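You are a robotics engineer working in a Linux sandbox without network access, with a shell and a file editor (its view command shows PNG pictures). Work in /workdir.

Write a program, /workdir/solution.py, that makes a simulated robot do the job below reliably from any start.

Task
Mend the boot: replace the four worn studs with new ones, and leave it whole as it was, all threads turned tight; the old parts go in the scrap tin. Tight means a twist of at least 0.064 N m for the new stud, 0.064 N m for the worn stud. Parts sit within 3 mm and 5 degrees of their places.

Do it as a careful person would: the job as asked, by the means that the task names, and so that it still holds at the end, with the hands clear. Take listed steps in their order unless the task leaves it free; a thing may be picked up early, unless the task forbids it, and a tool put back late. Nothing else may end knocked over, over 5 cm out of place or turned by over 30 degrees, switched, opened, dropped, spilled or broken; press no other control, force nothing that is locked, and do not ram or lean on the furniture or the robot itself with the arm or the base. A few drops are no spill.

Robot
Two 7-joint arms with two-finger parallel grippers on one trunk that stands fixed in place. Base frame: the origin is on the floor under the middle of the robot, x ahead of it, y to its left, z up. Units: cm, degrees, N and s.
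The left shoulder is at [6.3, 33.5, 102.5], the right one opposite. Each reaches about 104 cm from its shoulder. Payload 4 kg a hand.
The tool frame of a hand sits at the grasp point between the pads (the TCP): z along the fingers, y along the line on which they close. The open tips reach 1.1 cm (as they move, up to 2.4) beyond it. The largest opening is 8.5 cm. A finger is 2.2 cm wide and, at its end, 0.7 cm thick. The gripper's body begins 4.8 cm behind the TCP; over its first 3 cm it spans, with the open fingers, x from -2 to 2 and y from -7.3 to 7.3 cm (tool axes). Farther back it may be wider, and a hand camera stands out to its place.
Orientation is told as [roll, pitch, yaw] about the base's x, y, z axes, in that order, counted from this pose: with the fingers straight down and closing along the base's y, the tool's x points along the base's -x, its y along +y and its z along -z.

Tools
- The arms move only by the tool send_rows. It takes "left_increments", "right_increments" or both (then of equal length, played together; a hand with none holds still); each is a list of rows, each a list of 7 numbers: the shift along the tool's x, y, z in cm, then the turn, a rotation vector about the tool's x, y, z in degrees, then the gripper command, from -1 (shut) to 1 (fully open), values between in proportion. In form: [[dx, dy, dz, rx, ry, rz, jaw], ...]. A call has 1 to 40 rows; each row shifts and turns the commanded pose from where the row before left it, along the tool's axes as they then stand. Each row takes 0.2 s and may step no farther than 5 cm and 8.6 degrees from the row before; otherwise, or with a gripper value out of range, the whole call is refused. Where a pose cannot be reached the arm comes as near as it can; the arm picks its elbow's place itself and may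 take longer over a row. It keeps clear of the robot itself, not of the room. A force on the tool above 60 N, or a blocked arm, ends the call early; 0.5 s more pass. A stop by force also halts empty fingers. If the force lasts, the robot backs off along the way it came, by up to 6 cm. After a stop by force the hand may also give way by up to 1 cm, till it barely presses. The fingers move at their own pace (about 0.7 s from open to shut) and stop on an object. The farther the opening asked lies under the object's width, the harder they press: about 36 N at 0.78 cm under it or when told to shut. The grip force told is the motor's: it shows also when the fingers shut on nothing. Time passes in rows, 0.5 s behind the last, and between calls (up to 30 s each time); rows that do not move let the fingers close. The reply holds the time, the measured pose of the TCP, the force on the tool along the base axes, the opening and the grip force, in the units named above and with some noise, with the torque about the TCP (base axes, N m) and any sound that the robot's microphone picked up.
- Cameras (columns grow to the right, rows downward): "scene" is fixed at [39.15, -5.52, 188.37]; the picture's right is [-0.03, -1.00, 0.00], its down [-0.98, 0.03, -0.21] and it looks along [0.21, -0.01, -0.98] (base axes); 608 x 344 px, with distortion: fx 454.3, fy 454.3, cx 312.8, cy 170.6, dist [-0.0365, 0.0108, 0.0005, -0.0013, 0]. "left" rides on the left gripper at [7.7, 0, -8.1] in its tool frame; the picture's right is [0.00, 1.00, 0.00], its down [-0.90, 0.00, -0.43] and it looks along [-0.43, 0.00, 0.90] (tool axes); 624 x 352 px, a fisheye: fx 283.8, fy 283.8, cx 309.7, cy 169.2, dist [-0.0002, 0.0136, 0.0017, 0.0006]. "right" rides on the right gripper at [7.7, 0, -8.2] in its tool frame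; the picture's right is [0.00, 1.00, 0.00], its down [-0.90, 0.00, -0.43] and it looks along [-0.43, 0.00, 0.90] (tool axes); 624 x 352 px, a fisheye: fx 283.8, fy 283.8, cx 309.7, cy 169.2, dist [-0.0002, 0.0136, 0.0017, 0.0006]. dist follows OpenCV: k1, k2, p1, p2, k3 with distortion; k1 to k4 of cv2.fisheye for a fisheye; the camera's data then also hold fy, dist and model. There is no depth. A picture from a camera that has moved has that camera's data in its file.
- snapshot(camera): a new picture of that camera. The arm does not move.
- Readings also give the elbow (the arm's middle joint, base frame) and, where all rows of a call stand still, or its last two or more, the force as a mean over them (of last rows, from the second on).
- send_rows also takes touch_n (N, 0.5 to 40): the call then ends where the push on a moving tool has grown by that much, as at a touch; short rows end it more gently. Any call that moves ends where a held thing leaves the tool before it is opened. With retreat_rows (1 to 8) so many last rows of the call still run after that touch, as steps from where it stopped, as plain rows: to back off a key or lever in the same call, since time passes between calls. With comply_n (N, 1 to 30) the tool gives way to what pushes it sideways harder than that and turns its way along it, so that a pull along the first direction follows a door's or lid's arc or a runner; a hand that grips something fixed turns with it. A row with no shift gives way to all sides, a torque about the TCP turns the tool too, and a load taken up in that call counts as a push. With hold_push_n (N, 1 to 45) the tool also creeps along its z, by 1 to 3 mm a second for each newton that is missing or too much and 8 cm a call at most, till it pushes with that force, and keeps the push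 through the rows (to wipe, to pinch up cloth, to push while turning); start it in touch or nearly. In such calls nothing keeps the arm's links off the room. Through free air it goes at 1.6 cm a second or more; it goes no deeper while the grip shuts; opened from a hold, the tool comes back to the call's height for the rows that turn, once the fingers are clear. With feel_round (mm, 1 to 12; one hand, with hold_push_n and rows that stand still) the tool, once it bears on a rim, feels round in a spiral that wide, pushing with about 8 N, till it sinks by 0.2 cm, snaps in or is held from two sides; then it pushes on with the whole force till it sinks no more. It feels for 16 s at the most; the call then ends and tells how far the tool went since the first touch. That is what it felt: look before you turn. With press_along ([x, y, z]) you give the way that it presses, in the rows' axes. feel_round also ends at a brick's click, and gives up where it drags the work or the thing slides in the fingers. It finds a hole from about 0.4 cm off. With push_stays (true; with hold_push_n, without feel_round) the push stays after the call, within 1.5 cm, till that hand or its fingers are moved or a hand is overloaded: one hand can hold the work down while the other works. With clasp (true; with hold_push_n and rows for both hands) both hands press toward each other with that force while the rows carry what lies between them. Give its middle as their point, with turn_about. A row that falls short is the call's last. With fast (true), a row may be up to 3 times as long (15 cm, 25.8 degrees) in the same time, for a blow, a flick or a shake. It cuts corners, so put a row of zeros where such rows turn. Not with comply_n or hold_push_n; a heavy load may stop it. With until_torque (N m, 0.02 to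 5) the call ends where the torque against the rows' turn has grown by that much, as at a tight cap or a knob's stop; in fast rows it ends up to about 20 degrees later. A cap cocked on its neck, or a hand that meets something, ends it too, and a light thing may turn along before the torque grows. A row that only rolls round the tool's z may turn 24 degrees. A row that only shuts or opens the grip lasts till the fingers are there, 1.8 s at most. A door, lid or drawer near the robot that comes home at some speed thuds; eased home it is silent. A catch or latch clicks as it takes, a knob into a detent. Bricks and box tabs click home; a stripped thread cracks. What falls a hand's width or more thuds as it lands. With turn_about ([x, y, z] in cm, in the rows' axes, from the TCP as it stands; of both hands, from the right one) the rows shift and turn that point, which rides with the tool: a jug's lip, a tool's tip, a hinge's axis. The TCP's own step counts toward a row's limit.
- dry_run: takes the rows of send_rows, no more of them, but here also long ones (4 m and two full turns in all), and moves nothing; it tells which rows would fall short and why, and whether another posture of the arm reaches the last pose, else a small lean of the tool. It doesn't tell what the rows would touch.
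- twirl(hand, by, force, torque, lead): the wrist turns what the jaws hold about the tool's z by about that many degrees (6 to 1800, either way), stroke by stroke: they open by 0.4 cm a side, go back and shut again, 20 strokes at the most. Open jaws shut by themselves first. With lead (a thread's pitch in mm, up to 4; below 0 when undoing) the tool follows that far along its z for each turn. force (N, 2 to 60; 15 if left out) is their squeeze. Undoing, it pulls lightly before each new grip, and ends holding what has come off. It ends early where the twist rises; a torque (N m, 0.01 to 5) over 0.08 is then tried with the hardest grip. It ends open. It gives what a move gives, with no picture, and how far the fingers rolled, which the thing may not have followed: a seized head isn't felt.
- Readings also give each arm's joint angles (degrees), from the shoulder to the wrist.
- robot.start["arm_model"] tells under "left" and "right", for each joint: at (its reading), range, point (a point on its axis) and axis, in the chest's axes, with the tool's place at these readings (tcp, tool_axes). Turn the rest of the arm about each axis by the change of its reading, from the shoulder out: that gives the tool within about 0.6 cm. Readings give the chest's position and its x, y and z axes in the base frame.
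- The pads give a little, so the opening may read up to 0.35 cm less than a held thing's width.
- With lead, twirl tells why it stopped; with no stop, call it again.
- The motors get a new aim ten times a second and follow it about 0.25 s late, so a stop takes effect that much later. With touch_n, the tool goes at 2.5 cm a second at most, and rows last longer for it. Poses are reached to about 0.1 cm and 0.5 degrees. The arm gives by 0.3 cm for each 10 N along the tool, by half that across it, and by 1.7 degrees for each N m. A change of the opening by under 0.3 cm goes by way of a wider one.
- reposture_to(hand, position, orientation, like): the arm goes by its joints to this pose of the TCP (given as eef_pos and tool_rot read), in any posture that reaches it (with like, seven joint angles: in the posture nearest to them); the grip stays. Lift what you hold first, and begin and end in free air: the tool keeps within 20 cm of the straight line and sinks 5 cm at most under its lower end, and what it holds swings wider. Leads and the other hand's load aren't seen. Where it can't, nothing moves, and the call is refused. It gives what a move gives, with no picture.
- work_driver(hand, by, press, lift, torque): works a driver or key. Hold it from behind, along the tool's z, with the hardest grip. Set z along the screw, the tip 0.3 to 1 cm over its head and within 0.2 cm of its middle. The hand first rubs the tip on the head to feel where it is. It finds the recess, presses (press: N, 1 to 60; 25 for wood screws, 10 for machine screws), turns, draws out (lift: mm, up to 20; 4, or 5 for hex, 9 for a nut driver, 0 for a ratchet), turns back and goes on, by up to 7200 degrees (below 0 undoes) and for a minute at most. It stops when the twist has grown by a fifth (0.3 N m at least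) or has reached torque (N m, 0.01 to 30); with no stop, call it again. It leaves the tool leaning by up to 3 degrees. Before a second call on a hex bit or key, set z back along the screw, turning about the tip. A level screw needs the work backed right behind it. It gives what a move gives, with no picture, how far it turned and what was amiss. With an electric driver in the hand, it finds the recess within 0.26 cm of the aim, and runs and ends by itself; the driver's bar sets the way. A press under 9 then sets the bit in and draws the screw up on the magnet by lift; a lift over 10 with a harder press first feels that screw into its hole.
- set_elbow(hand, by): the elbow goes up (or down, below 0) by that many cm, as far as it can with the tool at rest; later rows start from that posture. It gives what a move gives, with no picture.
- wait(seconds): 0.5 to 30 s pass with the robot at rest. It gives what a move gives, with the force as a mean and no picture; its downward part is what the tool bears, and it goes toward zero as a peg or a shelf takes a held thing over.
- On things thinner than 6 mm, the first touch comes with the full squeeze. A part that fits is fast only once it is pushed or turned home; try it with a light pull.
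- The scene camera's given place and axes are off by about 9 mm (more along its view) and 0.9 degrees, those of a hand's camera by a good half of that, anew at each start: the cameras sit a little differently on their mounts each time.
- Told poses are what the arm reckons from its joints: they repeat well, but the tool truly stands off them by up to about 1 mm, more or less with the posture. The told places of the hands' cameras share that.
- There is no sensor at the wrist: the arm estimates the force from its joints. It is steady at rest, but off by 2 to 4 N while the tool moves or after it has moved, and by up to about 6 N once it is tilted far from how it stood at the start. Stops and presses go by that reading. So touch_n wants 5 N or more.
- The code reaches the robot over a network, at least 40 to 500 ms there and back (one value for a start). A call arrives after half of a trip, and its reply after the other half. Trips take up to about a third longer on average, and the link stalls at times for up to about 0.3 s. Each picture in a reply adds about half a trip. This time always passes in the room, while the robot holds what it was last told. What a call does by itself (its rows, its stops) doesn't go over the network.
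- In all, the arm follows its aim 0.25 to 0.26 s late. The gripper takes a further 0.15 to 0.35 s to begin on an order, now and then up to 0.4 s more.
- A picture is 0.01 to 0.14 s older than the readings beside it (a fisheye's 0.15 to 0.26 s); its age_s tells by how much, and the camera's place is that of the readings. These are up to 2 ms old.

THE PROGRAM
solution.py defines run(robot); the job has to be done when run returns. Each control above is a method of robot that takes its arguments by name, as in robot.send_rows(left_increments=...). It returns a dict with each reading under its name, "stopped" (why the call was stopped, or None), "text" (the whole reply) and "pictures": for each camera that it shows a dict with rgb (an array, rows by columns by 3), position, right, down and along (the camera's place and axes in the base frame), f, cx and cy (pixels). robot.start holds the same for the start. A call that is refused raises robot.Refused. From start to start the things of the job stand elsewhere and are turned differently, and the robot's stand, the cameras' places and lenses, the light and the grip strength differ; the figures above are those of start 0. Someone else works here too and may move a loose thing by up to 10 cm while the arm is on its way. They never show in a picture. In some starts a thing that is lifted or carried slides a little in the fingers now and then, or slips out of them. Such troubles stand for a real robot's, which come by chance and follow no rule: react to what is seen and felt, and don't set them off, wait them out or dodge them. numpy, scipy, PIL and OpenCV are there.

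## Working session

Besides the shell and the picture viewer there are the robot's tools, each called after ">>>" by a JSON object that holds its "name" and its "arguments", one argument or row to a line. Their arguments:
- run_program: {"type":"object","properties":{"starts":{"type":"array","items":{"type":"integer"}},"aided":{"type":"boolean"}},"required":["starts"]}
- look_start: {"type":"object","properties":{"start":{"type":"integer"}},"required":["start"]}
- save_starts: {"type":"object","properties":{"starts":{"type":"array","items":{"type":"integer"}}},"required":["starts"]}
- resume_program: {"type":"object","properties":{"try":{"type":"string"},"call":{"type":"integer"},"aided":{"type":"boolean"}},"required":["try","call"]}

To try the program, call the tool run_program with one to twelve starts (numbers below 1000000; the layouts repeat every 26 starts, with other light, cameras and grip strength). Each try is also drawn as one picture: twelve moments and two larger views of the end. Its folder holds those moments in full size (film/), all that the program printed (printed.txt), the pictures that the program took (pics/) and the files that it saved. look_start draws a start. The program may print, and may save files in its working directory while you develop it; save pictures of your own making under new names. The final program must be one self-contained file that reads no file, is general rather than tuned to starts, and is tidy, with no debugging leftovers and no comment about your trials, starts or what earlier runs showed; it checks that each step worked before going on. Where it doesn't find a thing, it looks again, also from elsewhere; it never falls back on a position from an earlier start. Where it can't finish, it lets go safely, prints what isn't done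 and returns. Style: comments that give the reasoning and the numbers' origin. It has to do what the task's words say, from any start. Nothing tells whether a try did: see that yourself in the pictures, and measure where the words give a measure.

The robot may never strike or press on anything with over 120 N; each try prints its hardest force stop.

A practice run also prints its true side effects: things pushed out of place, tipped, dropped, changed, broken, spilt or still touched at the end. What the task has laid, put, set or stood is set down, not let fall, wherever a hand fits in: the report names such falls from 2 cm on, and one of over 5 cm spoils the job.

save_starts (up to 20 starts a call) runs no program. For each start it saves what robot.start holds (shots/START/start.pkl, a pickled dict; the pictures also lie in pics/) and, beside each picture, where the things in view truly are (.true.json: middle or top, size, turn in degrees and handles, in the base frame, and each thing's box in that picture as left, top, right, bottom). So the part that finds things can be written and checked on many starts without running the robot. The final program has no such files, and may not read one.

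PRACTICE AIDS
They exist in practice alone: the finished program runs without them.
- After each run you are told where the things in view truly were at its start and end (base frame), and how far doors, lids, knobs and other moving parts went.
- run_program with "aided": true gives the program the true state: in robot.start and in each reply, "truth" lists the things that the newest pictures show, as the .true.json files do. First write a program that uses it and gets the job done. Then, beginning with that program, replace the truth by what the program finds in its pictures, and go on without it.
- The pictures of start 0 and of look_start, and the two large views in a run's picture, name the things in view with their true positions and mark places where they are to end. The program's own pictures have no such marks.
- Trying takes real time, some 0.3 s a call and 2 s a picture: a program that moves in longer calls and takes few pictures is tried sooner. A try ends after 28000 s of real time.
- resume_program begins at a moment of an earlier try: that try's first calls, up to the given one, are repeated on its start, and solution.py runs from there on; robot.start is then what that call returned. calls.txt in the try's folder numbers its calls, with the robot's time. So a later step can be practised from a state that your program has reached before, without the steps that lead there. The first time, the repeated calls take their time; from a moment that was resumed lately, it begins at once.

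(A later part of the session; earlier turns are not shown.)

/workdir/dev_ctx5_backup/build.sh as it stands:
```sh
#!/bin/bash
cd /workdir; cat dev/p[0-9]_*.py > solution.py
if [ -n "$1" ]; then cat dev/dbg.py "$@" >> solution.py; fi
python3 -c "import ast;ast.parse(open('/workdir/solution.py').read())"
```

```bash
cd /workdir && sed -n 330,620p dev/p7_job.py; cat dev/dbg.py; cat dev/build.sh; cat dev/lib.py
```

```text
        arm.grip(LOOSE)
        seat = self.find_seat(strokes, index, -1, WORN, LEAD * min(self.undone[index], THREAD))
        if seat is None:
            if self.find_seat(strokes, index, -1, SOCKET) is None:
                raise Trouble("the worn stud was not seen in its seat")
            bench.state[index], self.astray = "empty", True
            return

        def grip_at(seat):
            # At first the tips end 0.17 cm over the socket's boss; the stud stands 1.07 cm over it.
            return seat + (0.17 + DEPTH + strokes.corner + LEAD * min(self.undone[index], THREAD)) * UP

        arm.settle(*strokes.pose(grip_at(seat) + 1.5 * UP, -1))
        arm.settle(*strokes.pose(grip_at(seat), -1), gently=True)
        for _ in range(int(1.5 * THREAD / strokes.whole)):
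            self.close()
            seat = self.homeward(seat, home)
            strokes.sweep(grip_at(seat), -1, 1, LEAD * strokes.whole)
            self.undone[index] += strokes.whole
            if self.undone[index] >= THREAD + 80 and self.comes_free(seat):
                bench.state[index], self.load = "empty", Hold(-strokes.lean, DEPTH)
                self.back_off()
                log("out", index, self.undone[index], arm.width, self.robot.boot())  #dbg
                return
            arm.grip(LOOSE)
            strokes.sweep(grip_at(seat), 1, -1)
            arm.trim()
        raise Trouble("the worn stud did not come free")

    @staticmethod
    def homeward(seat, home):
        """A step of at most 1 mm back to where the boot first stood, so that its small shifts do not add up."""
        off = flat(home - seat)
        return seat + unit(off) * min(0.1, np.linalg.norm(off))

    def comes_free(self, seat):
        """Lift the held stud a little. The boot is too light to be felt, but it is seen to follow if they hang together."""
        arm = self.arm
        before = arm.look()
        arm.send([(arm.aim[0] + 0.25 * k * UP, arm.aim[1]) for k in (1, 2)], rest=2)
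        self.check_held()
        follows = boot_follows(before, arm.look(), seat)
        log("follows", follows, self.robot.near(seat))  #dbg
        if follows > 0.35:
            arm.send([(arm.aim[0] - 0.25 * k * UP, arm.aim[1]) for k in (1, 2)], rest=1)
        return follows <= 0.35

    def look_at_tin(self):
        """Find the tin afresh, for someone may have moved it. Returns the places in it that worn studs cover."""
        bench, arm = self.bench, self.arm
        self.back_off()
        for roll, out in ((0, -3), (50, -5), (-50, 0), (None, 0)):
            if roll is None:
                self.survey()
            tip = bench.tin.middle + (JACK + TRAVEL) * UP + out * unit(flat(bench.tin.middle - arm.shoulder))
            view = self.look_from(tip, tool_axes(arm.facing(tip, roll or 0), 10))
            tin = bench.square_in([view], is_green, TIN, TIN_RIM)
            if tin:
                bench.tin = tin
                rgb, shown = bench.map_of(view, TIN_FLOOR + 0.8, bench.boot)
                return bench.ground[shown & is_brown(rgb) & (tin.beside(bench.ground) < 0)][:, :2]
        raise Trouble("the scrap tin was not found")

    def tin_surrounds(self, spot):
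        """Whether the tin is still round that spot. Its floor may glare, so the outline of its green is what counts."""
        rgb, shown = self.bench.map_of(self.arm.look(), TIN_RIM / 2)
        green = self.bench.patches(is_green(rgb) & shown, 3)
        return bool(green) and cv2.pointPolygonTest(cv2.convexHull(np.vstack(green)), spot[:2].tolist(), True) > 1

    def scrap(self):
        """Lay the worn stud that the hand holds in the tin."""
        arm, bench = self.arm, self.bench
        for _ in range(4):
            taken = self.look_at_tin()
            self.check_held()
            plan = plan_scrap(arm, bench, taken)
            log("tin", bench.uv(bench.tin.middle), len(taken) * bench.CELL ** 2, plan and angle_between(plan[0][-1][1][:, 2], -UP))  #dbg
            if not plan:
                continue
            way, spot = plan
            self.come_down(way, TIN_RIM)
            if self.tin_surrounds(spot):
                self.creep_down(0.0)
                self.check_held()
                self.let_go()
                self.scrapped += 1
                arm.look(); log("scrapped", self.robot.near(arm.tip, r=12))  #dbg
                self.back_off()
                return
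        raise Trouble("no way into the scrap tin was found")

    def remove(self, index):
        """Take that worn stud off the boot and see to it that it ends in the tin, even if it slips on the way."""
        if self.bench.state[index] == "worn":
            self.unscrew(index)
        while self.scrapped < 4 - self.bench.state.count("worn"):
            if not self.load:
                # Seen from above, a worn stud covers some 3 square cm.
                if len(self.look_at_tin()) * self.bench.CELL ** 2 > 3.0 * (self.scrapped + 0.6):
                    self.scrapped += 1
                    continue
                self.fetch()
            self.scrap()

    # -- the new studs

    def insert(self, index):
        """Fetch a new stud and stand it in that socket. Returns the strokes and the seat, with the stud still held."""
        strokes = self.fetch(index)
        arm, seat = self.arm, self.find_seat(strokes, index, 1, SOCKET)
        self.check_held()
        self.bench.state[index], self.driven[index] = "loose", 0
        if seat is None:
            raise Trouble("the socket was not seen empty")
        log_held(self, self.robot.view, strokes)  #dbg
        # The stem's foot meets the thread 0.1 cm under the rim; 0.15 cm farther the arm presses with 2 to 4 N.
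        middle = seat + (COLLAR - 0.25) * UP
        arm.settle(*strokes.pose(middle + 0.7 * UP, 1))
        arm.send([strokes.pose(middle + z * UP, 1) for z in (0.5, 0.35, 0.2, 0.1, 0.0)], rest=2)
        arm.look(); log("placed", arm.tip - seat, arm.read("contact_force"), self.robot.near(seat), self.robot.boot())  #dbg
        self.load = None
        self.check_held()
        return strokes, seat

    def take_up(self, index):
        """After a mishap: grip the new stud that stands in this seat and return (strokes, seat), or None if none does."""
        strokes = self.strokes_for(index, self.bench.seats[index])
        arm, home = strokes.arm, strokes.arm.seats[index]
        arm.grip(LOOSE)
        if self.find_seat(strokes, index, 1, SOCKET) is not None:
            return None
        views = [next(self.over_seat(strokes, index, share)) for share in (1, 0, -1)]
        stud = examine(views, home, home[2] - 0.2 - LEAD * min(self.driven[index], THREAD))
        log("take_up", stud.middle - home, stud.tilt, stud.doubt, self.robot.near(home))  #dbg
        if stud.tilt != UPRIGHT or stud.doubt > 0.7 or np.linalg.norm(flat(stud.middle - home)) > 0.7:
            return None
        seat = flat(stud.middle) + home[2] * UP
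        middle = self.drive_grip(strokes, index, seat)
        arm.go(*strokes.pose(seat + TRAVEL * UP, 1))
        arm.settle(*strokes.pose(middle + 2.3 * UP, 1))
        arm.settle(*strokes.pose(middle, 1), gently=True)
        self.close()
        return strokes, seat

    def drive_grip(self, strokes, index, seat):
        """Where to grip a new stud as it goes in: at its collar, but with the tips 0.25 cm clear of the boss."""
        return seat + max(COLLAR - 0.25 - LEAD * self.driven[index], 0.25 + DEPTH + strokes.corner) * UP

    def drive(self, strokes, index, seat):
        """Turn the held stud nearly home. Own strokes are quick, but do not feel the seat.

        The twirl does, but only with the fingers in line with the stud; so leaned strokes
        go all the way, and their pads slip on the stud once it is seated.
        """
        arm = self.arm
        far = THREAD + 300 if strokes.lean else THREAD - 160
        while self.driven[index] < far:
            # For the first turns it is pressed down a little, so that the thread catches.
            press = 0.05 if 0 < self.driven[index] < 600 else 0.0
            if self.driven[index] > 600:
                seat = self.homeward(seat, arm.seats[index])
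            strokes.sweep(self.drive_grip(strokes, index, seat) - press * UP, 1, -1, -LEAD * strokes.whole)
            self.driven[index] += strokes.whole
            arm.grip(LOOSE)
            if self.driven[index] < 500 or self.driven[index] >= far: arm.look(); log("turned", self.driven[index], self.robot.near(seat), self.robot.boot())  #dbg
            more = self.driven[index] < far
            strokes.sweep(self.drive_grip(strokes, index, seat), -1, 1 if more else 0.3)
            arm.trim()
            if more:
                self.close()
        return seat

    def twirl(self, by):
        """Tighten by at most so many degrees. Returns whether the twist rose to TORQUE."""
        arm = self.arm
        arm.call("twirl", hand=arm.hand, by=by, force=15, torque=TORQUE, lead=3600 * LEAD)
        arm.take_aim()
        arm.opening = LOOSE
        arm.look(); log("twirled", by, arm.reading["text"][-110:].split("fingers")[-1].replace("\n", " "), self.robot.near(arm.tip), self.robot.boot())  #dbg
        return "torque asked for" in arm.reading["text"]

    def tighten(self, strokes, middle):
        """Turn till the twist rises; then a stroke in which the pads slip on the seated stud; then test the twist again."""
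        arm = self.arm
        for _ in range(4):
            rose = strokes.lean or self.twirl(600)
            arm.settle(*strokes.pose(middle, 40 / strokes.half), LOOSE)
            self.close()
            strokes.sweep(middle, 40 / strokes.half, -20 / strokes.half)
            arm.grip(LOOSE)
            arm.look(); log("slipped", self.robot.near(arm.tip), self.robot.boot())  #dbg
            if rose and self.twirl(40):
                return
        raise Trouble("the new stud does not get tight")

    def fit(self, index):
        """Put a new stud into that seat and turn it tight."""
        state = self.bench.state
        if state[index] == "worn":
            raise Trouble("the worn stud is still there")
        grasp = state[index] == "loose" and self.take_up(index)
        if state[index] == "loose" and not grasp:
            state[index], self.astray = "empty", True
        strokes, seat = grasp or self.insert(index)
        seat = self.drive(strokes, index, seat)
        self.tighten(strokes, self.drive_grip(strokes, index, seat))
        state[index] = "tight"
        self.back_off()

    # -- all of it

    def prepare(self):
        seats = self.find_boot()
        for arm in sorted(self.arms, key=lambda arm: any(strokes_at(arm, seat) for seat in seats) + (arm is self.arm) / 2):
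            # An arm that is too far from the boot to work it may still have to pass a stud on.
            if np.linalg.norm(flat(seats.mean(0) - arm.shoulder)) < arm.reach + 15:
                self.calibrate(arm, seats)
        ready = [arm for arm in self.arms if arm.seats is not None]
        if not ready:
            raise Trouble("the seats could not be measured from any arm")
        self.use(self.arm if self.arm in ready else ready[0])
        bench = self.bench = Bench(self.arm.seats)
        for arm in sorted(ready, key=lambda arm: arm is not self.arm):
            self.use(arm)
            self.survey()
            self.clutter += [place for _, _, place in bench.things]
            if bench.tin:
                return
        raise Trouble("the scrap tin was not found")

    def recover(self):
        """After a mishap: end with an empty hand at travelling height, and drop nothing on the way."""
        if not self.arm:
            return
        self.arm.take_aim()
        if self.load and self.holding():
            self.back_off()
            self.put_aside()
        self.astray |= bool(self.load)
        self.let_go()
        self.back_off()

    def persist(self, name, step, *arguments):
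        """Try a step up to six times. Returns whether it worked."""
        for attempt in range(6):
            try:
                if attempt:
                    self.recover()
                step(*arguments)
                return True
            except self.mishaps as mishap:
                log("TROUBLE", name, repr(mishap)[:150], self.robot.where())  #dbg
                print(f"{name}: {mishap}")
        self.leave()
        return False

    def leave(self):
        """Let go safely and park the arm."""
        for _ in range(3):
            try:
                self.recover()
                self.use(None)
                return
            except self.mishaps as mishap:
                print(f"Clearing away: {mishap}")

    def report(self):
        if not self.bench:
            print("Not done: no stud has been changed.")
            return
        words = {"worn": "still has its worn stud", "empty": "has no stud", "loose": "has a stud that is not tight"}
        faults = [f"the {name} seat {words[state]}" for name, state in zip(SEAT_NAMES, self.bench.state) if state != "tight"]
        if self.scrapped < 4:
            faults.append(f"only {self.scrapped} of the worn studs are in the tin")
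        print("Not done: " + "; ".join(faults) + "." if faults else "Done: four new studs are tight, four worn ones in the tin.")


def run(robot):
    robot = Spy(robot)  #dbg
    job = Job(robot)
    try:
        if job.persist("Finding the boot", job.prepare):
            # The low worn studs all go first, which leaves room for the fingers. The leaflet has the middle pair before the toe pair.
            for index, name in enumerate(SEAT_NAMES):
                job.persist(f"Removing the {name} stud", job.remove, index)
            for index, name in enumerate(SEAT_NAMES):
                job.persist(f"Fitting the {name} stud", job.fit, index)
    finally:
        job.leave()
        job.report()


# ---- development only
import pickle, builtins, time
_log = open('log.txt', 'w')
def log(*a):
    builtins.print(*[np.round(x, 3).tolist() if isinstance(x, np.ndarray) else (round(float(x), 3) if isinstance(x, (float, np.floating)) else x) for x in a], file=_log); _log.flush()
class Spy:
    def __init__(s, r):
        s.r = r; s.start = r.start; s.Refused = r.Refused; s.n = 0; s.last = r.start; s.truth = r.start.get('truth', [])
        pickle.dump(dict(r.start), open('start.pkl', 'wb'))
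    def __getattr__(s, name):
        def f(**k):
            r = getattr(s.r, name)(**k); s.n += 1
            s.truth = r.get('truth', s.truth)
            if name == 'snapshot':
                d = dict(r); d['reading'] = {a: b for a, b in s.last.items() if a not in ('pictures', 'text', 'truth', 'arm_model')}
                pickle.dump(d, open('v%04d.pkl' % s.n, 'wb'))
            elif 'clock' in r:
                s.last = r
                h = k.get('hand') or ('left' if 'left_increments' in k else 'right')
                rows = k.get(h + '_increments')
                ex = [l[:90] for l in r['text'].split('\n') if not l.startswith(('left_', 'right_', 'chest', 'clock', 'right j', 'left j'))]
                builtins.print(f"#{s.n} {r['clock']} {name[:5]} {h[0]} {len(rows) if rows else ''}", {a: b for a, b in k.items() if a not in ('hand', 'like', 'position', 'orientation') and 'incr' not in a} or '', r[h + '_eef_pos'], r[h + '_tool_rot'], 'F', r[h + '_contact_force'], 'Tz', r[h + '_ft_torque'][2], 'w', r[h + '_gripper_width'], r[h + '_gripper_force'], [int(q) for q in r[h + '_joint angles']], ex or '', file=_log); _log.flush()
            return r
        return f
    def near(s, p, name='stud', r=3):
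        return [(t['name'][:4], t['centre'], t['yaw'], t['tilt']) for t in s.truth if name in t['name'][-4:] and np.linalg.norm(np.array(t['centre']) - p) < r]
    def where(s):
        import traceback, sys
        return '<'.join(f.name for f in traceback.extract_tb(sys.exc_info()[2])[::-1][:5]), s.last['clock'], s.n
    def boot(s):
        return [(t['centre'], t['yaw'], t['tilt']) for t in s.truth if t['name'] == 'rugby boot']
def log_held(job, view, strokes):
    R = view.tool; m0 = view.tip - DEPTH * R[:, 2]; P = Patch(view, m0 + 0.4 * UP); t = time.time()
    def pose(x): return m0 + x[0] * R[:, 0] + x[1] * R[:, 1], turn(R[:, 1], x[2] - strokes.lean) @ -R[:, 2]
    a, ca = descend(lambda x: P.misfit(*pose([*x, 0])), [0, 0], [.05, .05])
    b, cb = descend(lambda x: P.misfit(*pose(x)), [*a, 0], [.05, .05, 3])
    T = [t for t in job.robot.truth if t['name'] == 'new stud' and np.linalg.norm(t['centre'] - m0) < 3]
    log('held', a, ca / (P.plain @ P.plain), b, cb / (P.plain @ P.plain), 'true', *[((np.array(t['centre']) - m0 - .25 * UP) @ R).round(2).tolist() + [t['tilt']] for t in T], job.arm.width)
#!/bin/bash
# build.sh final | dev [test.py]
cd /workdir
if [ "$1" = final ]; then cat dev/p[0-9]_*.py | grep -v '#dbg$' > solution.py
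else cat dev/p[0-9]_*.py dev/dbg.py $2 > solution.py; fi
python3 -c "import ast;ast.parse(open('/workdir/solution.py').read())"; python3 -m pyflakes solution.py 2>/dev/null | head
import pickle,glob,sys,os,time
_src=''.join(open(f).read() for f in sorted(glob.glob('/workdir/dev/p[0-9]_*.py')))
exec(compile(_src,'solution_parts','exec'))
def mount_of(f,h):
    try:
        L=[l for l in open(os.path.dirname(f)+'/log.txt') if l.startswith('cal '+h) or l.startswith('cal [')]
        return np.array(eval('['+L[-1].split('[')[1].split(']')[0]+']'))
    except Exception: return np.zeros(6)
def load(f,mount=None):
    d=pickle.load(open(f,'rb')); (h,p),=d['pictures'].items(); v=View(p); rd=d.get('reading')
    if rd and h!='scene':
        v.correct(mount_of(f,h) if mount is None else mount)
        R=Rotation.from_euler('xyz',rd[h+'_tool_rot'],degrees=True).as_matrix()@FINGERS_DOWN
        v.width=rd[h+'_gripper_width']; v.taken_by(np.array(rd[h+'_eef_pos'])+TIP*R[:,2],R,v.width)
    v.truth=d.get('truth',[]); v.hand=h
    return v
def sheet(ims,cols,out='/workdir/view/a.png'):
    ims=list(ims); ims+=[ims[0]*0]*(-len(ims)%cols)
    cv2.imwrite(out,np.vstack([np.hstack(ims[i:i+cols]) for i in range(0,len(ims),cols)]))
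def bgr(v): return v.rgb[...,::-1].astype(np.uint8).copy()
def show(P,res):
    a=np.zeros((P.size,P.size));b=a.copy(); a[P.used]=P.seen; b[P.used]=P.seen-res
    return cv2.resize(np.hstack([a*a,b*b]).clip(0,255).astype(np.uint8),(220,110),interpolation=cv2.INTER_CUBIC)
np.set_printoptions(precision=3,suppress=True,linewidth=160)
def surveys(d):
    """(seats, list of view files) for each survey in a run's log"""
    out=[];cal={};last=0;hand=None;nums=[]
    for l in open(d+'/log.txt'):
        if l.startswith('cal '): cal[l.split()[1]]=np.array(eval(l[l.index('[['):]))
        if l.startswith('#'): last=int(l[1:].split()[0]); hand={'l':'left','r':'right'}[l.split()[3]]
        if l.startswith('survey'):
            n=int(l.split()[1]); F=[f for f in sorted(glob.glob(d+'/v*.pkl')) if int(f[-8:-4])<=last+1][-n:]
            out.append((cal[hand],F))
    return out
```

```bash
cd /workdir && ls runs | tail -15; grep -v '^#' runs/015_start63/log.txt | awk '/twirled 40/{n++} n>=3' | cut -c1-230 | head -50
```

```text
014_start62
014_start65
014_start77
015_start29
015_start30
015_start32
015_start35
015_start40
015_start42
015_start43
015_start54
015_start59
015_start63
015_start75
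015_start88
twirled 40  rolled: 27.0 strokes: 2 stopped: the grip shut on nothing [('new ', [64.9, 7.0, 91.4], 177.0, 0)] [([62.1, 9.4, 85.9], -91.0, 0)]
slipped [('new ', [64.8, 6.9, 91.4], 176.0, 0)] [([62.0, 9.3, 85.9], -92.0, 0)]
twirled 40  rolled: 2.0 strokes: 2 stopped: the twist at the wrist rose to the torque asked for [('new ', [64.8, 6.9, 91.4], 177.0, 0)] [([62.0, 9.3, 85.9], -92.0, 0)]
survey 8 2.4/0.01@10,10 2.2/0.02@11,-11 0.6/0.01@7,-3 0.5/0.02@1,-8 0.5/0.01@39,-16 0.5/0.02@-19,-17 0.5/0.02@-4,-17 0.5/0.02@-21,-4 0.5/0.01@34,-17 True True True
seen [51.524, -7.383, 76.098] 0.0 0.0 [0.26] [('new ', [51.4, -7.3, 76.3], 120.0, 0)]
pick right [11.385, -10.529] 0.0 0 0.3 0.0 True 0.75
seat 2 [-0.162, 0.186, 0.0] [([62.0, 9.3, 85.9], -92.0, 0)]
held [-0.237, 0.098] 0.199 [-0.044, 0.087, 8.934] 0.181 true [-0.16, 0.04, 0.05, 1] 1.76
placed [0.006, 0.0, 0.703] [-2.0, -0.5, 4.4] [('new ', [59.4, 1.4, 92.0], -67.0, 1)] [([62.0, 9.3, 85.9], -92.0, 0)]
turned 240 [('new ', [59.2, 1.6, 91.9], 54.0, 0)] [([62.0, 9.4, 85.9], -92.0, 0)]
turned 480 [('new ', [59.3, 1.3, 91.8], 174.0, 0)] [([62.1, 9.2, 85.9], -91.0, 0)]
turned 1920 [('new ', [59.4, 1.3, 91.5], 176.0, 0)] [([62.1, 9.2, 85.9], -91.0, 0)]
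twirled 600  rolled: 151.0 strokes: 3 stopped: the twist at the wrist rose to the torque asked for [('new ', [59.3, 1.2, 91.5], 7.0, 0)] [([62.0, 9.1, 85.9], -90.0, 0)]
slipped [('new ', [59.1, 1.2, 91.5], 5.0, 0)] [([62.0, 9.0, 85.9], -92.0, 0)]
twirled 40  rolled: 1.0 strokes: 2 stopped: the twist at the wrist rose to the torque asked for [('new ', [59.1, 1.2, 91.5], 8.0, 0)] [([61.9, 9.0, 85.9], -91.0, 0)]
survey 8 2.4/0.01@10,10 0.6/0.00@7,-4 0.6/0.01@39,-16 0.6/0.02@2,-8 0.6/0.01@34,-17 0.5/0.02@-4,-17 0.5/0.02@-21,-4 0.5/0.02@-19,-17 0.5/0.01@42,-17 True True True
seen [57.025, 42.412, 75.985] 0.0 0.0 [0.77] []
TROUBLE Trouble('no loose stud is there') ('inspect<fetch', 1466.8, 625)
survey 8 2.5/0.02@10,9 1.8/0.00@7,3^ 0.9/0.02@-16,-17 0.7/0.03@39,-17 0.7/0.02@20,-17 0.7/0.02@13,-17 0.6/0.02@-21,-3 0.6/0.02@6,-17 0.6/0.02@25,-17 True True True
TROUBLE Trouble('the left hand did not get there (out of reach)') ('follow<come_down<look_aslant<inspect<fetch', 1500.8, 645)
survey 8 2.5/0.02@10,9 1.8/0.00@7,3^ 0.7/0.02@-20,-3 0.7/0.03@39,-17 0.7/0.02@-16,-17 0.6/0.01@20,-17 0.6/0.02@25,-17 0.6/0.02@6,-17 0.6/0.02@13,-17 True True True
seen [65.999, -3.522, 91.385] 0.0 0.0 [0.9] []
TROUBLE Trouble('no loose stud is there') ('inspect<fetch', 1529.1, 669)
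survey 8 2.5/0.02@10,10 1.8/0.00@7,3^ 0.7/0.03@39,-17 0.7/0.02@-16,-17 0.7/0.02@-20,-3 0.6/0.02@25,-17 0.6/0.02@13,-17 0.6/0.02@6,-17 0.6/0.01@20,-17 True True True
seen [61.471, 42.585, 75.893] 105.0 11.377 [0.55] []
seen [61.767, 42.76, 75.985] 0.0 0.0 [0.76] []
TROUBLE Trouble('no loose stud is there') ('inspect<fetch', 1574.0, 696)
survey 8 2.5/0.02@10,10 0.8/0.02@-16,-17 0.7/0.02@-20,-3 0.7/0.03@39,-17 0.6/0.02@25,-17 0.6/0.02@13,-17 0.6/0.02@6,-17 0.6/0.01@7,-2 0.6/0.03@1,-8 True True True
TROUBLE Trouble('no way to the stud is clear') ('plan_for<inspect<fetch', 1604.5, 714)
survey 8 2.4/0.02@10,10 1.8/0.00@7,3^ 0.8/0.02@-20,-3 0.7/0.03@39,-17 0.7/0.02@-16,-17 0.6/0.03@16,4 0.6/0.02@6,-17 0.6/0.02@25,-17 0.6/0.01@7,0 True True True
seen [68.169, 42.742, 75.985] 0.0 0.0 [0.7] []
TROUBLE Trouble('no loose stud is there') ('inspect<fetch', 1658.4, 738)
survey 8 2.5/0.02@10,10 0.8/0.02@-16,-17 0.7/0.02@13,-17 0.7/0.02@-21,-3 0.6/0.03@39,-17 0.6/0.02@25,-17 0.6/0.01@20,-17 0.6/0.01@7,-1 0.6/0.02@6,-17 True True True
seen [43.996, -8.209, 75.985] 0.0 0.0 [0.73] []
TROUBLE Trouble('no loose stud is there') ('inspect<fetch', 1697.3, 763)
survey 8 2.5/0.02@10,10 1.8/0.00@7,3^ 0.7/0.03@39,-17 0.6/0.02@-20,-3 0.6/0.02@-16,-17 0.6/0.03@31,-17 0.6/0.04@24,-3 0.6/0.03@2,-8 0.6/0.02@25,-17 True True True
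TROUBLE Trouble('no way to the stud is clear') ('plan_for<inspect<fetch', 1724.2, 781)
survey 8 2.6/0.02@10,9 1.8/0.00@7,3^ 0.7/0.02@-16,-17 0.7/0.03@39,-17 0.6/0.02@-21,-3 0.6/0.01@7,0 0.6/0.02@6,-17 0.6/0.02@25,-17 0.6/0.02@13,-17 True True True
TROUBLE Trouble('no way to the stud is clear') ('plan_for<inspect<fetch', 1772.5, 798)
survey 8 2.5/0.02@10,10 1.8/0.00@7,3^ 0.7/0.02@-16,-17 0.7/0.03@39,-17 0.7/0.02@-20,-3 0.6/0.02@13,-17 0.6/0.02@6,-17 0.6/0.01@21,-17 0.6/0.03@2,-8 True True True
seen [44.603, -2.788, 75.985] 0.0 0.0 [0.82] []
TROUBLE Trouble('no loose stud is there') ('inspect<fetch', 1832.0, 822)
survey 8 2.6/0.02@10,10 1.8/0.00@7,3^ 0.7/0.02@-16,-17 0.7/0.02@-20,-3 0.7/0.03@39,-17 0.6/0.02@6,-17 0.6/0.03@2,-8 0.6/0.02@20,-17 0.6/0.01@7,-2 True True True
seen [52.226, 2.12, 77.185] 0.0 0.0 [0.71, 0.72] []
TROUBLE Trouble('no loose stud is there') ('inspect<fetch', 1873.3, 847)
survey 8 2.3/0.02@10,10 1.8/0.00@7,3^ 0.7/0.02@-21,-3 0.7/0.04@16,4 0.7/0.03@39,-17 0.6/0.02@-16,-17 0.6/0.02@13,-17 0.6/0.03@2,-8 0.6/0.02@25,-17 True True True
TROUBLE Trouble('no way to the stud is clear') ('plan_for<inspect<fetch', 1905.9, 865)
survey 8 2.5/0.02@10,10 0.8/0.02@-21,-3 0.7/0.02@-16,-17 0.7/0.03@39,-17 0.6/0.01@7,0 0.6/0.02@6,-17 0.6/0.02@13,-17 0.6/0.02@25,-17 0.5/0.03@31,-17 True True True
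seen [45.294, -20.724, 75.985] 0.0 0.0 [0.72] []
TROUBLE Trouble('no loose stud is there') ('inspect<fetch', 1962.2, 889)
```

```bash
cd /workdir && for s in 29 35 54 88 75; do echo == $s; grep -v '^#' runs/015_start$s/log.txt | grep -B3 -A6 TROUBLE | cut -c1-220 | head -40; done
```

```text
== 29
rested [39.0, -3.0]
seen [64.129, -55.014, 76.166] 0.0 0.0 [0.25] [('new ', [64.0, -54.9, 76.3], 66.0, 0)]
pick right [39.024, -2.67] 0.0 0 0.3 0.0 True 2.0
TROUBLE Fitting the near middle stud Trouble('the right hand did not get there (stopped in row 9 (right hand): the held thing left the tool; the commanded pose is now the measured one)') ('follow<rise<back_off<over_seat<
survey 8 3.1/0.01@19,11 2.7/0.01@2,11 2.2/0.01@39,-3 2.1/0.01@31,-6 0.8/0.01@7,-4 0.7/0.00@-20,-3 0.7/0.01@2,-17 0.6/0.01@38,-16 0.6/0.01@31,-16 True True True
seen [77.867, -18.152, 76.166] 0.0 0.0 [0.09] [('new ', [77.7, -18.1, 76.3], 47.0, 0)]
pick right [2.098, 10.897] -6.0 -8 0.45 0.0 False -0.103
rested [39.0, -12.0]
seen [55.113, -55.096, 76.166] 0.0 0.0 [0.28] [('new ', [55.0, -55.0, 76.3], -117.0, 0)]
pick right [39.147, -11.685] 0.0 0 0.3 0.0 True 2.0
--
twirled 40  rolled: 2.0 strokes: 2 stopped: the twist at the wrist rose to the torque asked for [('new ', [69.8, -13.3, 91.4], 70.0, 0)] [([67.0, -10.9, 85.9], -91.0, 0)]
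survey 8 2.2/0.01@39,-3 2.1/0.02@31,-6 0.8/0.00@-20,-3 0.8/0.01@7,-4 0.7/0.01@2,-17 0.6/0.01@38,-16 0.6/0.01@31,-16 0.5/0.01@10,-17 0.5/0.01@2,-8 True True True
seen [64.026, -55.049, 76.166] 0.0 0.0 [0.89] []
TROUBLE Trouble('no loose stud is there') ('inspect<fetch', 1326.9, 518)
survey 8 2.0/0.02@31,-6 0.7/0.01@7,-4 0.7/0.01@2,-17 0.7/0.00@-20,-4 0.6/0.01@38,-16 0.6/0.01@31,-16 0.6/0.01@10,-17 0.5/0.01@-12,-17 0.5/0.02@2,-8 True True True
seen [62.173, -62.203, 76.075] 105.0 133.25 [0.31] [('new ', [61.8, -61.9, 75.8], -130.0, 104)]
seen [62.14, -62.196, 76.075] 105.0 134.739 [0.38] [('new ', [61.8, -61.9, 75.8], -130.0, 104)]
pick right [46.214, -4.625] 105.0 0 0.45 105.0 False 2.0
rested [39.0, -3.0]
seen [64.386, -54.566, 76.166] 0.0 0.0 [0.44] [('new ', [64.1, -54.6, 75.8], 144.0, 104)]
seen [64.336, -54.632, 76.166] 0.0 0.0 [0.53] [('new ', [64.1, -54.6, 75.8], 144.0, 104)]
pick right [38.641, -2.464] 0.0 0 0.3 0.0 True 2.0
TROUBLE Trouble('the right hand did not get there (stopped in row 3 (right hand): the held thing left the tool; the commanded pose is now the measured one)') ('follow<rise<pick<fetch', 1452.6, 572)
survey 8 3.9/0.01@38,-3 2.1/0.02@31,-6 0.8/0.01@7,-4 0.7/0.01@2,-17 0.6/0.00@-20,-4 0.6/0.01@-12,-17 0.6/0.01@10,-17 0.5/0.01@38,-16 0.5/0.01@2,-8 True True True
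seen [61.144, -47.033, 76.166] 0.0 0.0 [0.26] [('new ', [61.0, -46.9, 76.3], -86.0, 0)]
pick right [31.057, -5.691] 0.0 0 0.3 0.0 True 2.0
seat 2 [-0.077, -0.088, 0.0] [([67.0, -10.9, 85.9], -91.0, 0)]
held [-0.298, -0.06] 0.182 [-0.153, -0.058, 6.157] 0.163 true [-0.14, 0.01, 0.07, 4] 1.72
placed [-0.023, -0.025, 0.634] [-0.9, 1.3, 3.9] [('new ', [64.4, -19.0, 92.0], 63.0, 4)] [([67.0, -10.9, 85.9], -91.0, 0)]
--
twirled 40  rolled: 2.0 strokes: 2 stopped: the twist at the wrist rose to the torque asked for [('new ', [64.2, -18.8, 91.5], 44.0, 0)] [([67.0, -10.9, 85.9], -91.0, 0)]
survey 8 3.8/0.01@38,-3 0.8/0.01@7,-4 0.8/0.00@-20,-3 0.7/0.01@2,-17 0.6/0.00@7,-0 0.6/0.01@31,-16 0.6/0.01@38,-16 0.5/0.01@2,-8 0.5/0.01@-12,-17 True True True
seen [86.483, -14.22, 76.166] 0.0 0.0 [0.84] []
TROUBLE Trouble('no loose stud is there') ('inspect<fetch', 1715.3, 679)
survey 8 3.9/0.01@38,-3 0.8/-0.00@-20,-3 0.8/0.00@7,-4 0.7/0.01@2,-17 0.6/0.01@31,-16 0.6/0.01@38,-16 0.6/0.01@10,-17 0.6/0.01@-12,-17 0.5/0.01@13,-17 True True True
seen [64.477, -54.452, 76.075] 105.0 63.264 [0.29] [('new ', [64.4, -54.0, 75.8], 163.0, 104)]
seen [64.336, -54.429, 76.075] 105.0 64.915 [0.38] [('new ', [64.4, -54.0, 75.8], 163.0, 104)]
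pick right [38.438, -2.465] -69.0 0 0.299 -36.0 False 1.038
rested [39.0, -3.0]
== 35
survey 8 1.9/0.02@24,7 1.8/0.00@-9,-3^ 1.8/0.00@-14,1^ 1.8/0.00@6,4^ 1.6/0.03@24,-11 1.5/0.03@18,-12 0.9/0.03@-17,-17 0.8/0.01@-20,-3 0.8/0.03@16,4 True True True
seen [68.882, -34.802, 76.116] 0.0 0.0 [0.37] [('new ', [69.0, -34.8, 76.3], 154.0, 0)]
pick right [23.799, 7.404] 0.0 0 0.3 0.0 True 2.0
TROUBLE Fitting the far middle stud Trouble('the right hand did not get there (stopped in row 8 (right hand): the held thing left the tool; the commanded pose is now the measured one)') ('follow<rise<back_off<over_seat<f
survey 8 1.8/0.00@-9,-3^ 1.8/0.00@-14,2^ 1.7/0.02@24,7 1.7/0.03@24,-11 1.4/0.03@18,-12 1.0/0.03@-17,-17 0.9/0.01@-20,-3 0.7/0.01@7,-4 0.7/0.02@16,4 True True True
seen [68.825, -34.828, 76.116] 0.0 0.0 [0.38] [('new ', [69.0, -34.8, 76.3], 156.0, 0)]
pick right [23.825, 7.347] 0.0 0 0.3 0.0 True 2.0
seat 1 [0.004, -0.038, 0.0] [([62.0, -5.9, 85.9], -92.0, 0)]
held [0.117, 0.026] 0.176 [0.317, 0.045, 10.403] 0.147 true [0.01, 0.01, -0.0, 2] 1.67
placed [0.028, 0.002, 0.604] [0.4, 0.6, 1.9] [('new ', [64.7, -8.1, 91.9], -59.0, 0)] [([61.9, -5.8, 85.9], -92.0, 0)]
--
twirled 40  rolled: 0.0 strokes: 2 stopped: the twist at the wrist rose to the torque asked for [('new ', [64.8, -8.1, 91.4], 30.0, 0)] [([62.0, -5.7, 85.9], -92.0, 0)]
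survey 8 1.8/0.00@-8,-3^ 1.8/0.00@-14,0^ 1.8/0.00@-12,-3^ 1.7/0.03@24,-11 1.4/0.03@18,-12 0.8/0.04@-17,-17 0.7/0.01@-20,-3 0.7/0.01@7,-4 0.7/0.02@16,4 True True True
seen [58.308, 0.027, 91.516] 0.0 0.0 [0.84] []
TROUBLE Trouble('no loose stud is there') ('inspect<fetch', 1058.6, 483)
survey 8 1.8/0.00@-9,-3^ 1.8/0.00@-14,0^ 1.8/0.00@6,4^ 1.7/0.03@24,-11 1.5/0.02@18,-12 1.0/0.03@-17,-17 0.7/0.02@17,4 0.7/0.01@7,-4 0.6/0.01@3,-17 True True True
seen [66.732, -15.796, 91.516] 0.0 0.0 [0.87] []
TROUBLE Trouble('no loose stud is there') ('inspect<fetch', 1089.7, 508)
survey 8 1.8/0.00@-9,-3^ 1.8/0.00@-14,1^ 1.8/0.00@6,4^ 1.7/0.03@24,-11 1.5/0.03@18,-12 1.0/0.04@-17,-17 0.7/0.00@7,-4 0.6/0.01@-20,-3 0.6/0.01@38,-16 True True True
seen [51.038, -35.367, 76.116] 0.0 0.0 [0.25] [('new ', [51.2, -35.4, 76.3], -81.0, 0)]
pick right [24.572, -10.432] 0.0 0 0.3 0.0 True 1.933
seat 2 [-0.133, 0.152, 0.0] [([62.0, -5.7, 85.9], -92.0, 0)]
held [0.224, -0.052] 0.149 [0.378, -0.048, 7.999] 0.122 true [-0.0, 0.06, 0.07, 1] 1.73
placed [0.036, -0.028, 0.734] [0.8, -2.9, 4.6] [('new ', [59.1, -13.5, 91.9], 65.0, 0)] [([62.0, -5.6, 85.9], -92.0, 0)]
== 54
twirled 40  rolled: 1.0 strokes: 2 stopped: the twist at the wrist rose to the torque asked for [('new ', [69.7, -3.1, 91.4], -62.0, 0)] [([66.9, -0.7, 85.9], -92.0, 0)]
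survey 8 2.3/0.05@28,-10 1.8/0.05@18,-13 1.8/0.00@6,3^ 1.8/0.00@-5,-3^ 0.8/0.04@7,-4 0.6/0.04@7,-0 0.6/0.05@-4,-17 0.6/-0.09@-10,15 0.6/0.04@42,-16 True True True
seen [56.764, -33.871, 76.227] 0.0 0.0 [0.8] []
TROUBLE Trouble('no loose stud is there') ('inspect<fetch', 1356.7, 573)
survey 8 3.0/0.04@31,-2 1.9/0.05@18,-13 1.8/0.00@6,3^ 0.8/0.05@7,-4 0.7/0.06@-4,-17 0.7/0.04@7,0 0.6/0.04@42,-16 0.6/0.06@2,-8 0.5/-0.09@-10,15 True True True
seen [64.396, -37.342, 76.136] 105.0 -56.77 [0.22] [('new ', [64.5, -37.7, 75.8], 27.0, 104)]
seen [64.552, -37.737, 76.227] 0.0 0.0 [0.48] [('new ', [64.5, -37.7, 75.8], 27.0, 104)]
seen [64.49, -37.836, 76.227] 0.0 0.0 [0.48] [('new ', [64.5, -37.7, 75.8], 27.0, 104)]
pick right [31.992, -2.171] 0.0 0 0.3 0.0 True 2.0
TROUBLE Trouble('there is no stud between the fingers') ('check_held<close<pick<fetch', 1424.2, 609)
survey 8 2.9/0.04@32,-2 1.8/0.00@6,3^ 1.8/0.00@-5,-3^ 1.6/0.04@18,-13 0.8/0.05@7,-4 0.6/0.04@42,-16 0.6/0.04@7,0 0.6/0.06@-4,-17 0.6/0.04@38,-16 True True True
seen [53.47, -24.255, 76.227] 0.0 0.0 [0.38] [('new ', [53.6, -24.3, 76.3], 104.0, 0)]
pick right [18.418, -13.2] 0.0 0 0.3 0.0 True 2.0
seat 2 [-0.2, 0.137, 0.0] [([66.9, -0.7, 85.9], -92.0, 0)]
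held [0.224, -0.097] 0.327 [0.498, -0.077, 13.493] 0.283 true [-0.05, -0.02, 0.22, 0] 1.76
placed [0.116, -0.038, 0.703] [2.8, 0.1, 2.9] [('new ', [64.1, -8.6, 91.9], -120.0, 0)] [([66.9, -0.7, 85.9], -92.0, 0)]
--
survey 8 2.8/0.04@32,-2 1.8/0.00@6,3^ 1.8/0.00@-5,-3^ 0.8/0.04@7,-4 0.6/0.05@-4,-17 0.6/0.07@16,4 0.6/0.04@42,-16 0.6/0.04@7,-0 0.5/0.04@39,-16 True True True
seen [78.232, -51.804, 76.136] 105.0 -99.271 [0.43] []
seen [78.783, -51.582, 76.136] 105.0 -103.552 [0.46] []
TROUBLE Trouble('no way to the stud is clear') ('plan_for<inspect<fetch', 1664.1, 721)
survey 8 2.9/0.04@32,-2 1.8/0.00@6,3^ 0.8/0.04@7,-4 0.6/0.04@42,-16 0.6/0.06@-4,-17 0.6/0.04@39,-16 0.5/0.06@16,4 0.5/-0.09@-10,15 0.5/0.07@-18,-17 True True True
seen [64.422, -37.615, 76.136] 105.0 -56.082 [0.21] [('new ', [64.5, -38.0, 75.8], 27.0, 104)]
seen [64.28, -37.556, 76.136] 105.0 -56.676 [0.29] [('new ', [64.5, -38.0, 75.8], 27.0, 104)]
pick right [31.712, -2.381] -69.0 0 0.299 -36.0 False 2.0
rested [33.0, -3.0]
seen [62.877, -40.35, 76.227] 0.0 0.0 [0.16] [('new ', [63.0, -40.6, 75.8], -18.0, 104)]
--
turned 480 [('new ', [69.0, -8.5, 91.4], -13.0, 104)] [([67.0, -0.9, 85.9], -92.0, 0)]
turned 1920 [('new ', [69.0, -9.0, 91.4], -35.0, 101)] [([67.0, -0.9, 85.9], -92.0, 0)]
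twirled 600  rolled: 190.0 strokes: 2 stopped: the grip shut on nothing [] [([67.0, -0.9, 85.9], -92.0, 0)]
TROUBLE Fitting the far toe stud Trouble('there is no stud between the fingers') ('check_held<close<tighten<fit<persist', 1921.5, 821)
seat 3 [-0.155, -0.208, 0.0] [([67.0, -0.9, 85.9], -92.0, 0)]
survey 8 4.0/0.03@13,-6 1.8/0.00@-14,3^ 1.8/0.00@6,3^ 0.8/0.05@7,-4 0.7/0.04@42,-16 0.6/0.05@-4,-17 0.6/0.04@7,0 0.6/0.04@39,-16 0.6/-0.09@-10,15 True True True
seen [69.134, 9.472, 91.627] 0.0 0.0 [0.48] [('new ', [69.4, 9.8, 91.4], -89.0, 0)]
TROUBLE Trouble('no loose stud is there') ('inspect<fetch', 1959.8, 849)
survey 8 4.0/0.03@13,-6 1.8/0.00@6,3^ 0.7/0.05@7,-4 0.6/0.04@7,0 0.6/0.04@42,-16 0.6/0.05@-3,-17 0.5/0.07@-18,-17 0.5/0.06@2,-8 0.5/-0.09@-10,15 True True True
seen [59.831, -18.195, 76.227] 0.0 0.0 [0.32] [('new ', [60.3, -18.4, 75.8], -121.0, 104)]
seen [60.0, -18.166, 76.227] 0.0 0.0 [0.33] [('new ', [60.3, -18.4, 75.8], -121.0, 104)]
pick right [12.325, -6.674] -9.0 0 0.45 0.0 False 0.219
== 88
pick left [11.629, -4.36] 15.0 -12 0.29 0.0 False 0.395
rested [6.0, -12.0]
seen [49.828, -5.326, 75.935] 36.0 -43.0 [0.26] [('new ', [49.7, -5.0, 75.8], -150.0, 104)]
TROUBLE Trouble('no way to the stud is clear') ('plan_for<inspect<fetch', 865.6, 338)
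survey 8 3.0/0.00@4,-12 2.7/0.02@13,8 2.5/0.02@9,7 2.0/0.02@13,-13 0.7/0.01@29,-16 0.5/-0.12@-10,15 0.5/0.02@1,-7 0.5/0.02@-18,-17 0.5/0.00@7,1 True True True
seen [49.705, -5.262, 75.898] 105.0 92.322 [0.16] [('new ', [49.7, -5.0, 75.8], -150.0, 104)]
seen [49.694, -5.284, 75.898] 105.0 92.007 [0.35] [('new ', [49.7, -5.0, 75.8], -150.0, 104)]
pick left [4.444, -12.065] 126.0 0 0.45 105.0 False 0.524
rested [-21.0, -12.0]
seen [49.65, 19.681, 75.989] 0.0 0.0 [0.32] [('new ', [49.8, 19.8, 75.8], 4.0, 104)]
--
placed [0.088, -0.006, 0.631] [0.6, -1.4, 3.9] [('new ', [59.2, 2.1, 91.4], 37.0, 105)] [([61.8, 4.3, 85.9], -89.0, 0)]
turned 240 [('new ', [59.0, 1.8, 91.4], 150.0, 102)] [([61.8, 4.2, 85.9], -89.0, 0)]
turned 480 [('new ', [59.6, 2.2, 91.4], -34.0, 104)] [([61.8, 4.2, 85.9], -89.0, 0)]
TROUBLE Fitting the near middle stud Trouble('there is no stud between the fingers') ('check_held<close<drive<fit<persist', 1135.9, 438)
seat 0 [0.15, -0.106, 0.0] [([62.0, 4.2, 85.9], -89.0, 0)]
survey 8 2.5/0.02@13,8 2.5/0.02@9,7 2.0/0.02@13,-13 1.8/0.00@-4,1^ 0.8/0.02@-20,-3 0.8/0.01@29,-16 0.6/-0.13@-10,15 0.5/0.02@2,-7 0.5/0.01@7,1 True True True
seen [62.273, 2.804, 91.298] 105.0 46.867 [0.25] [('new ', [62.4, 3.0, 90.9], 103.0, 107)]
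seen [62.265, 2.903, 91.298] 105.0 45.865 [0.47] [('new ', [62.4, 3.0, 90.9], 103.0, 107)]
pick left [-3.82, 0.455] 105.0 0 0.45 105.0 False 2.0
rested [-21.0, -12.0]
--
twirled 40  rolled: 1.0 strokes: 2 stopped: the twist at the wrist rose to the torque asked for [('new ', [59.2, 1.9, 91.4], -7.0, 0)] [([62.0, 4.1, 85.9], -92.0, 0)]
survey 8 2.7/0.02@13,8 2.5/0.02@9,7 1.9/0.02@13,-13 1.8/0.00@-12,-3^ 0.7/0.01@29,-16 0.6/0.02@3,-7 0.6/-0.12@-10,15 0.5/0.03@-3,8 0.5/0.02@-5,-7 True True True
seen [58.211, 10.427, 91.389] 0.0 0.0 [0.86] []
TROUBLE Trouble('no loose stud is there') ('inspect<fetch', 1548.8, 612)
survey 8 2.5/0.02@13,8 2.4/0.02@9,7 2.0/0.02@13,-13 1.8/0.00@-11,-3^ 0.7/0.01@29,-16 0.6/0.02@2,-7 0.6/-0.11@-10,15 0.5/0.02@-11,-7 0.5/0.03@16,4 True True True
seen [70.125, -14.206, 76.069] 0.0 0.0 [0.2] [('new ', [70.2, -14.2, 76.3], 121.0, 0)]
pick right [13.24, 8.42] 0.0 0 0.3 0.0 True 0.791
seat 1 [-0.126, -0.153, 0.0] [([62.0, 4.1, 85.9], -92.0, 0)]
held [-0.012, -0.24] 0.345 [0.178, -0.241, 10.319] 0.314 true [-0.13, -0.06, -0.03, 8] 1.72
placed [0.015, 0.013, 0.681] [0.8, 1.7, 3.6] [('new ', [64.7, 1.6, 91.9], -96.0, 0)] [([61.9, 4.0, 85.9], -91.0, 0)]
== 75
```

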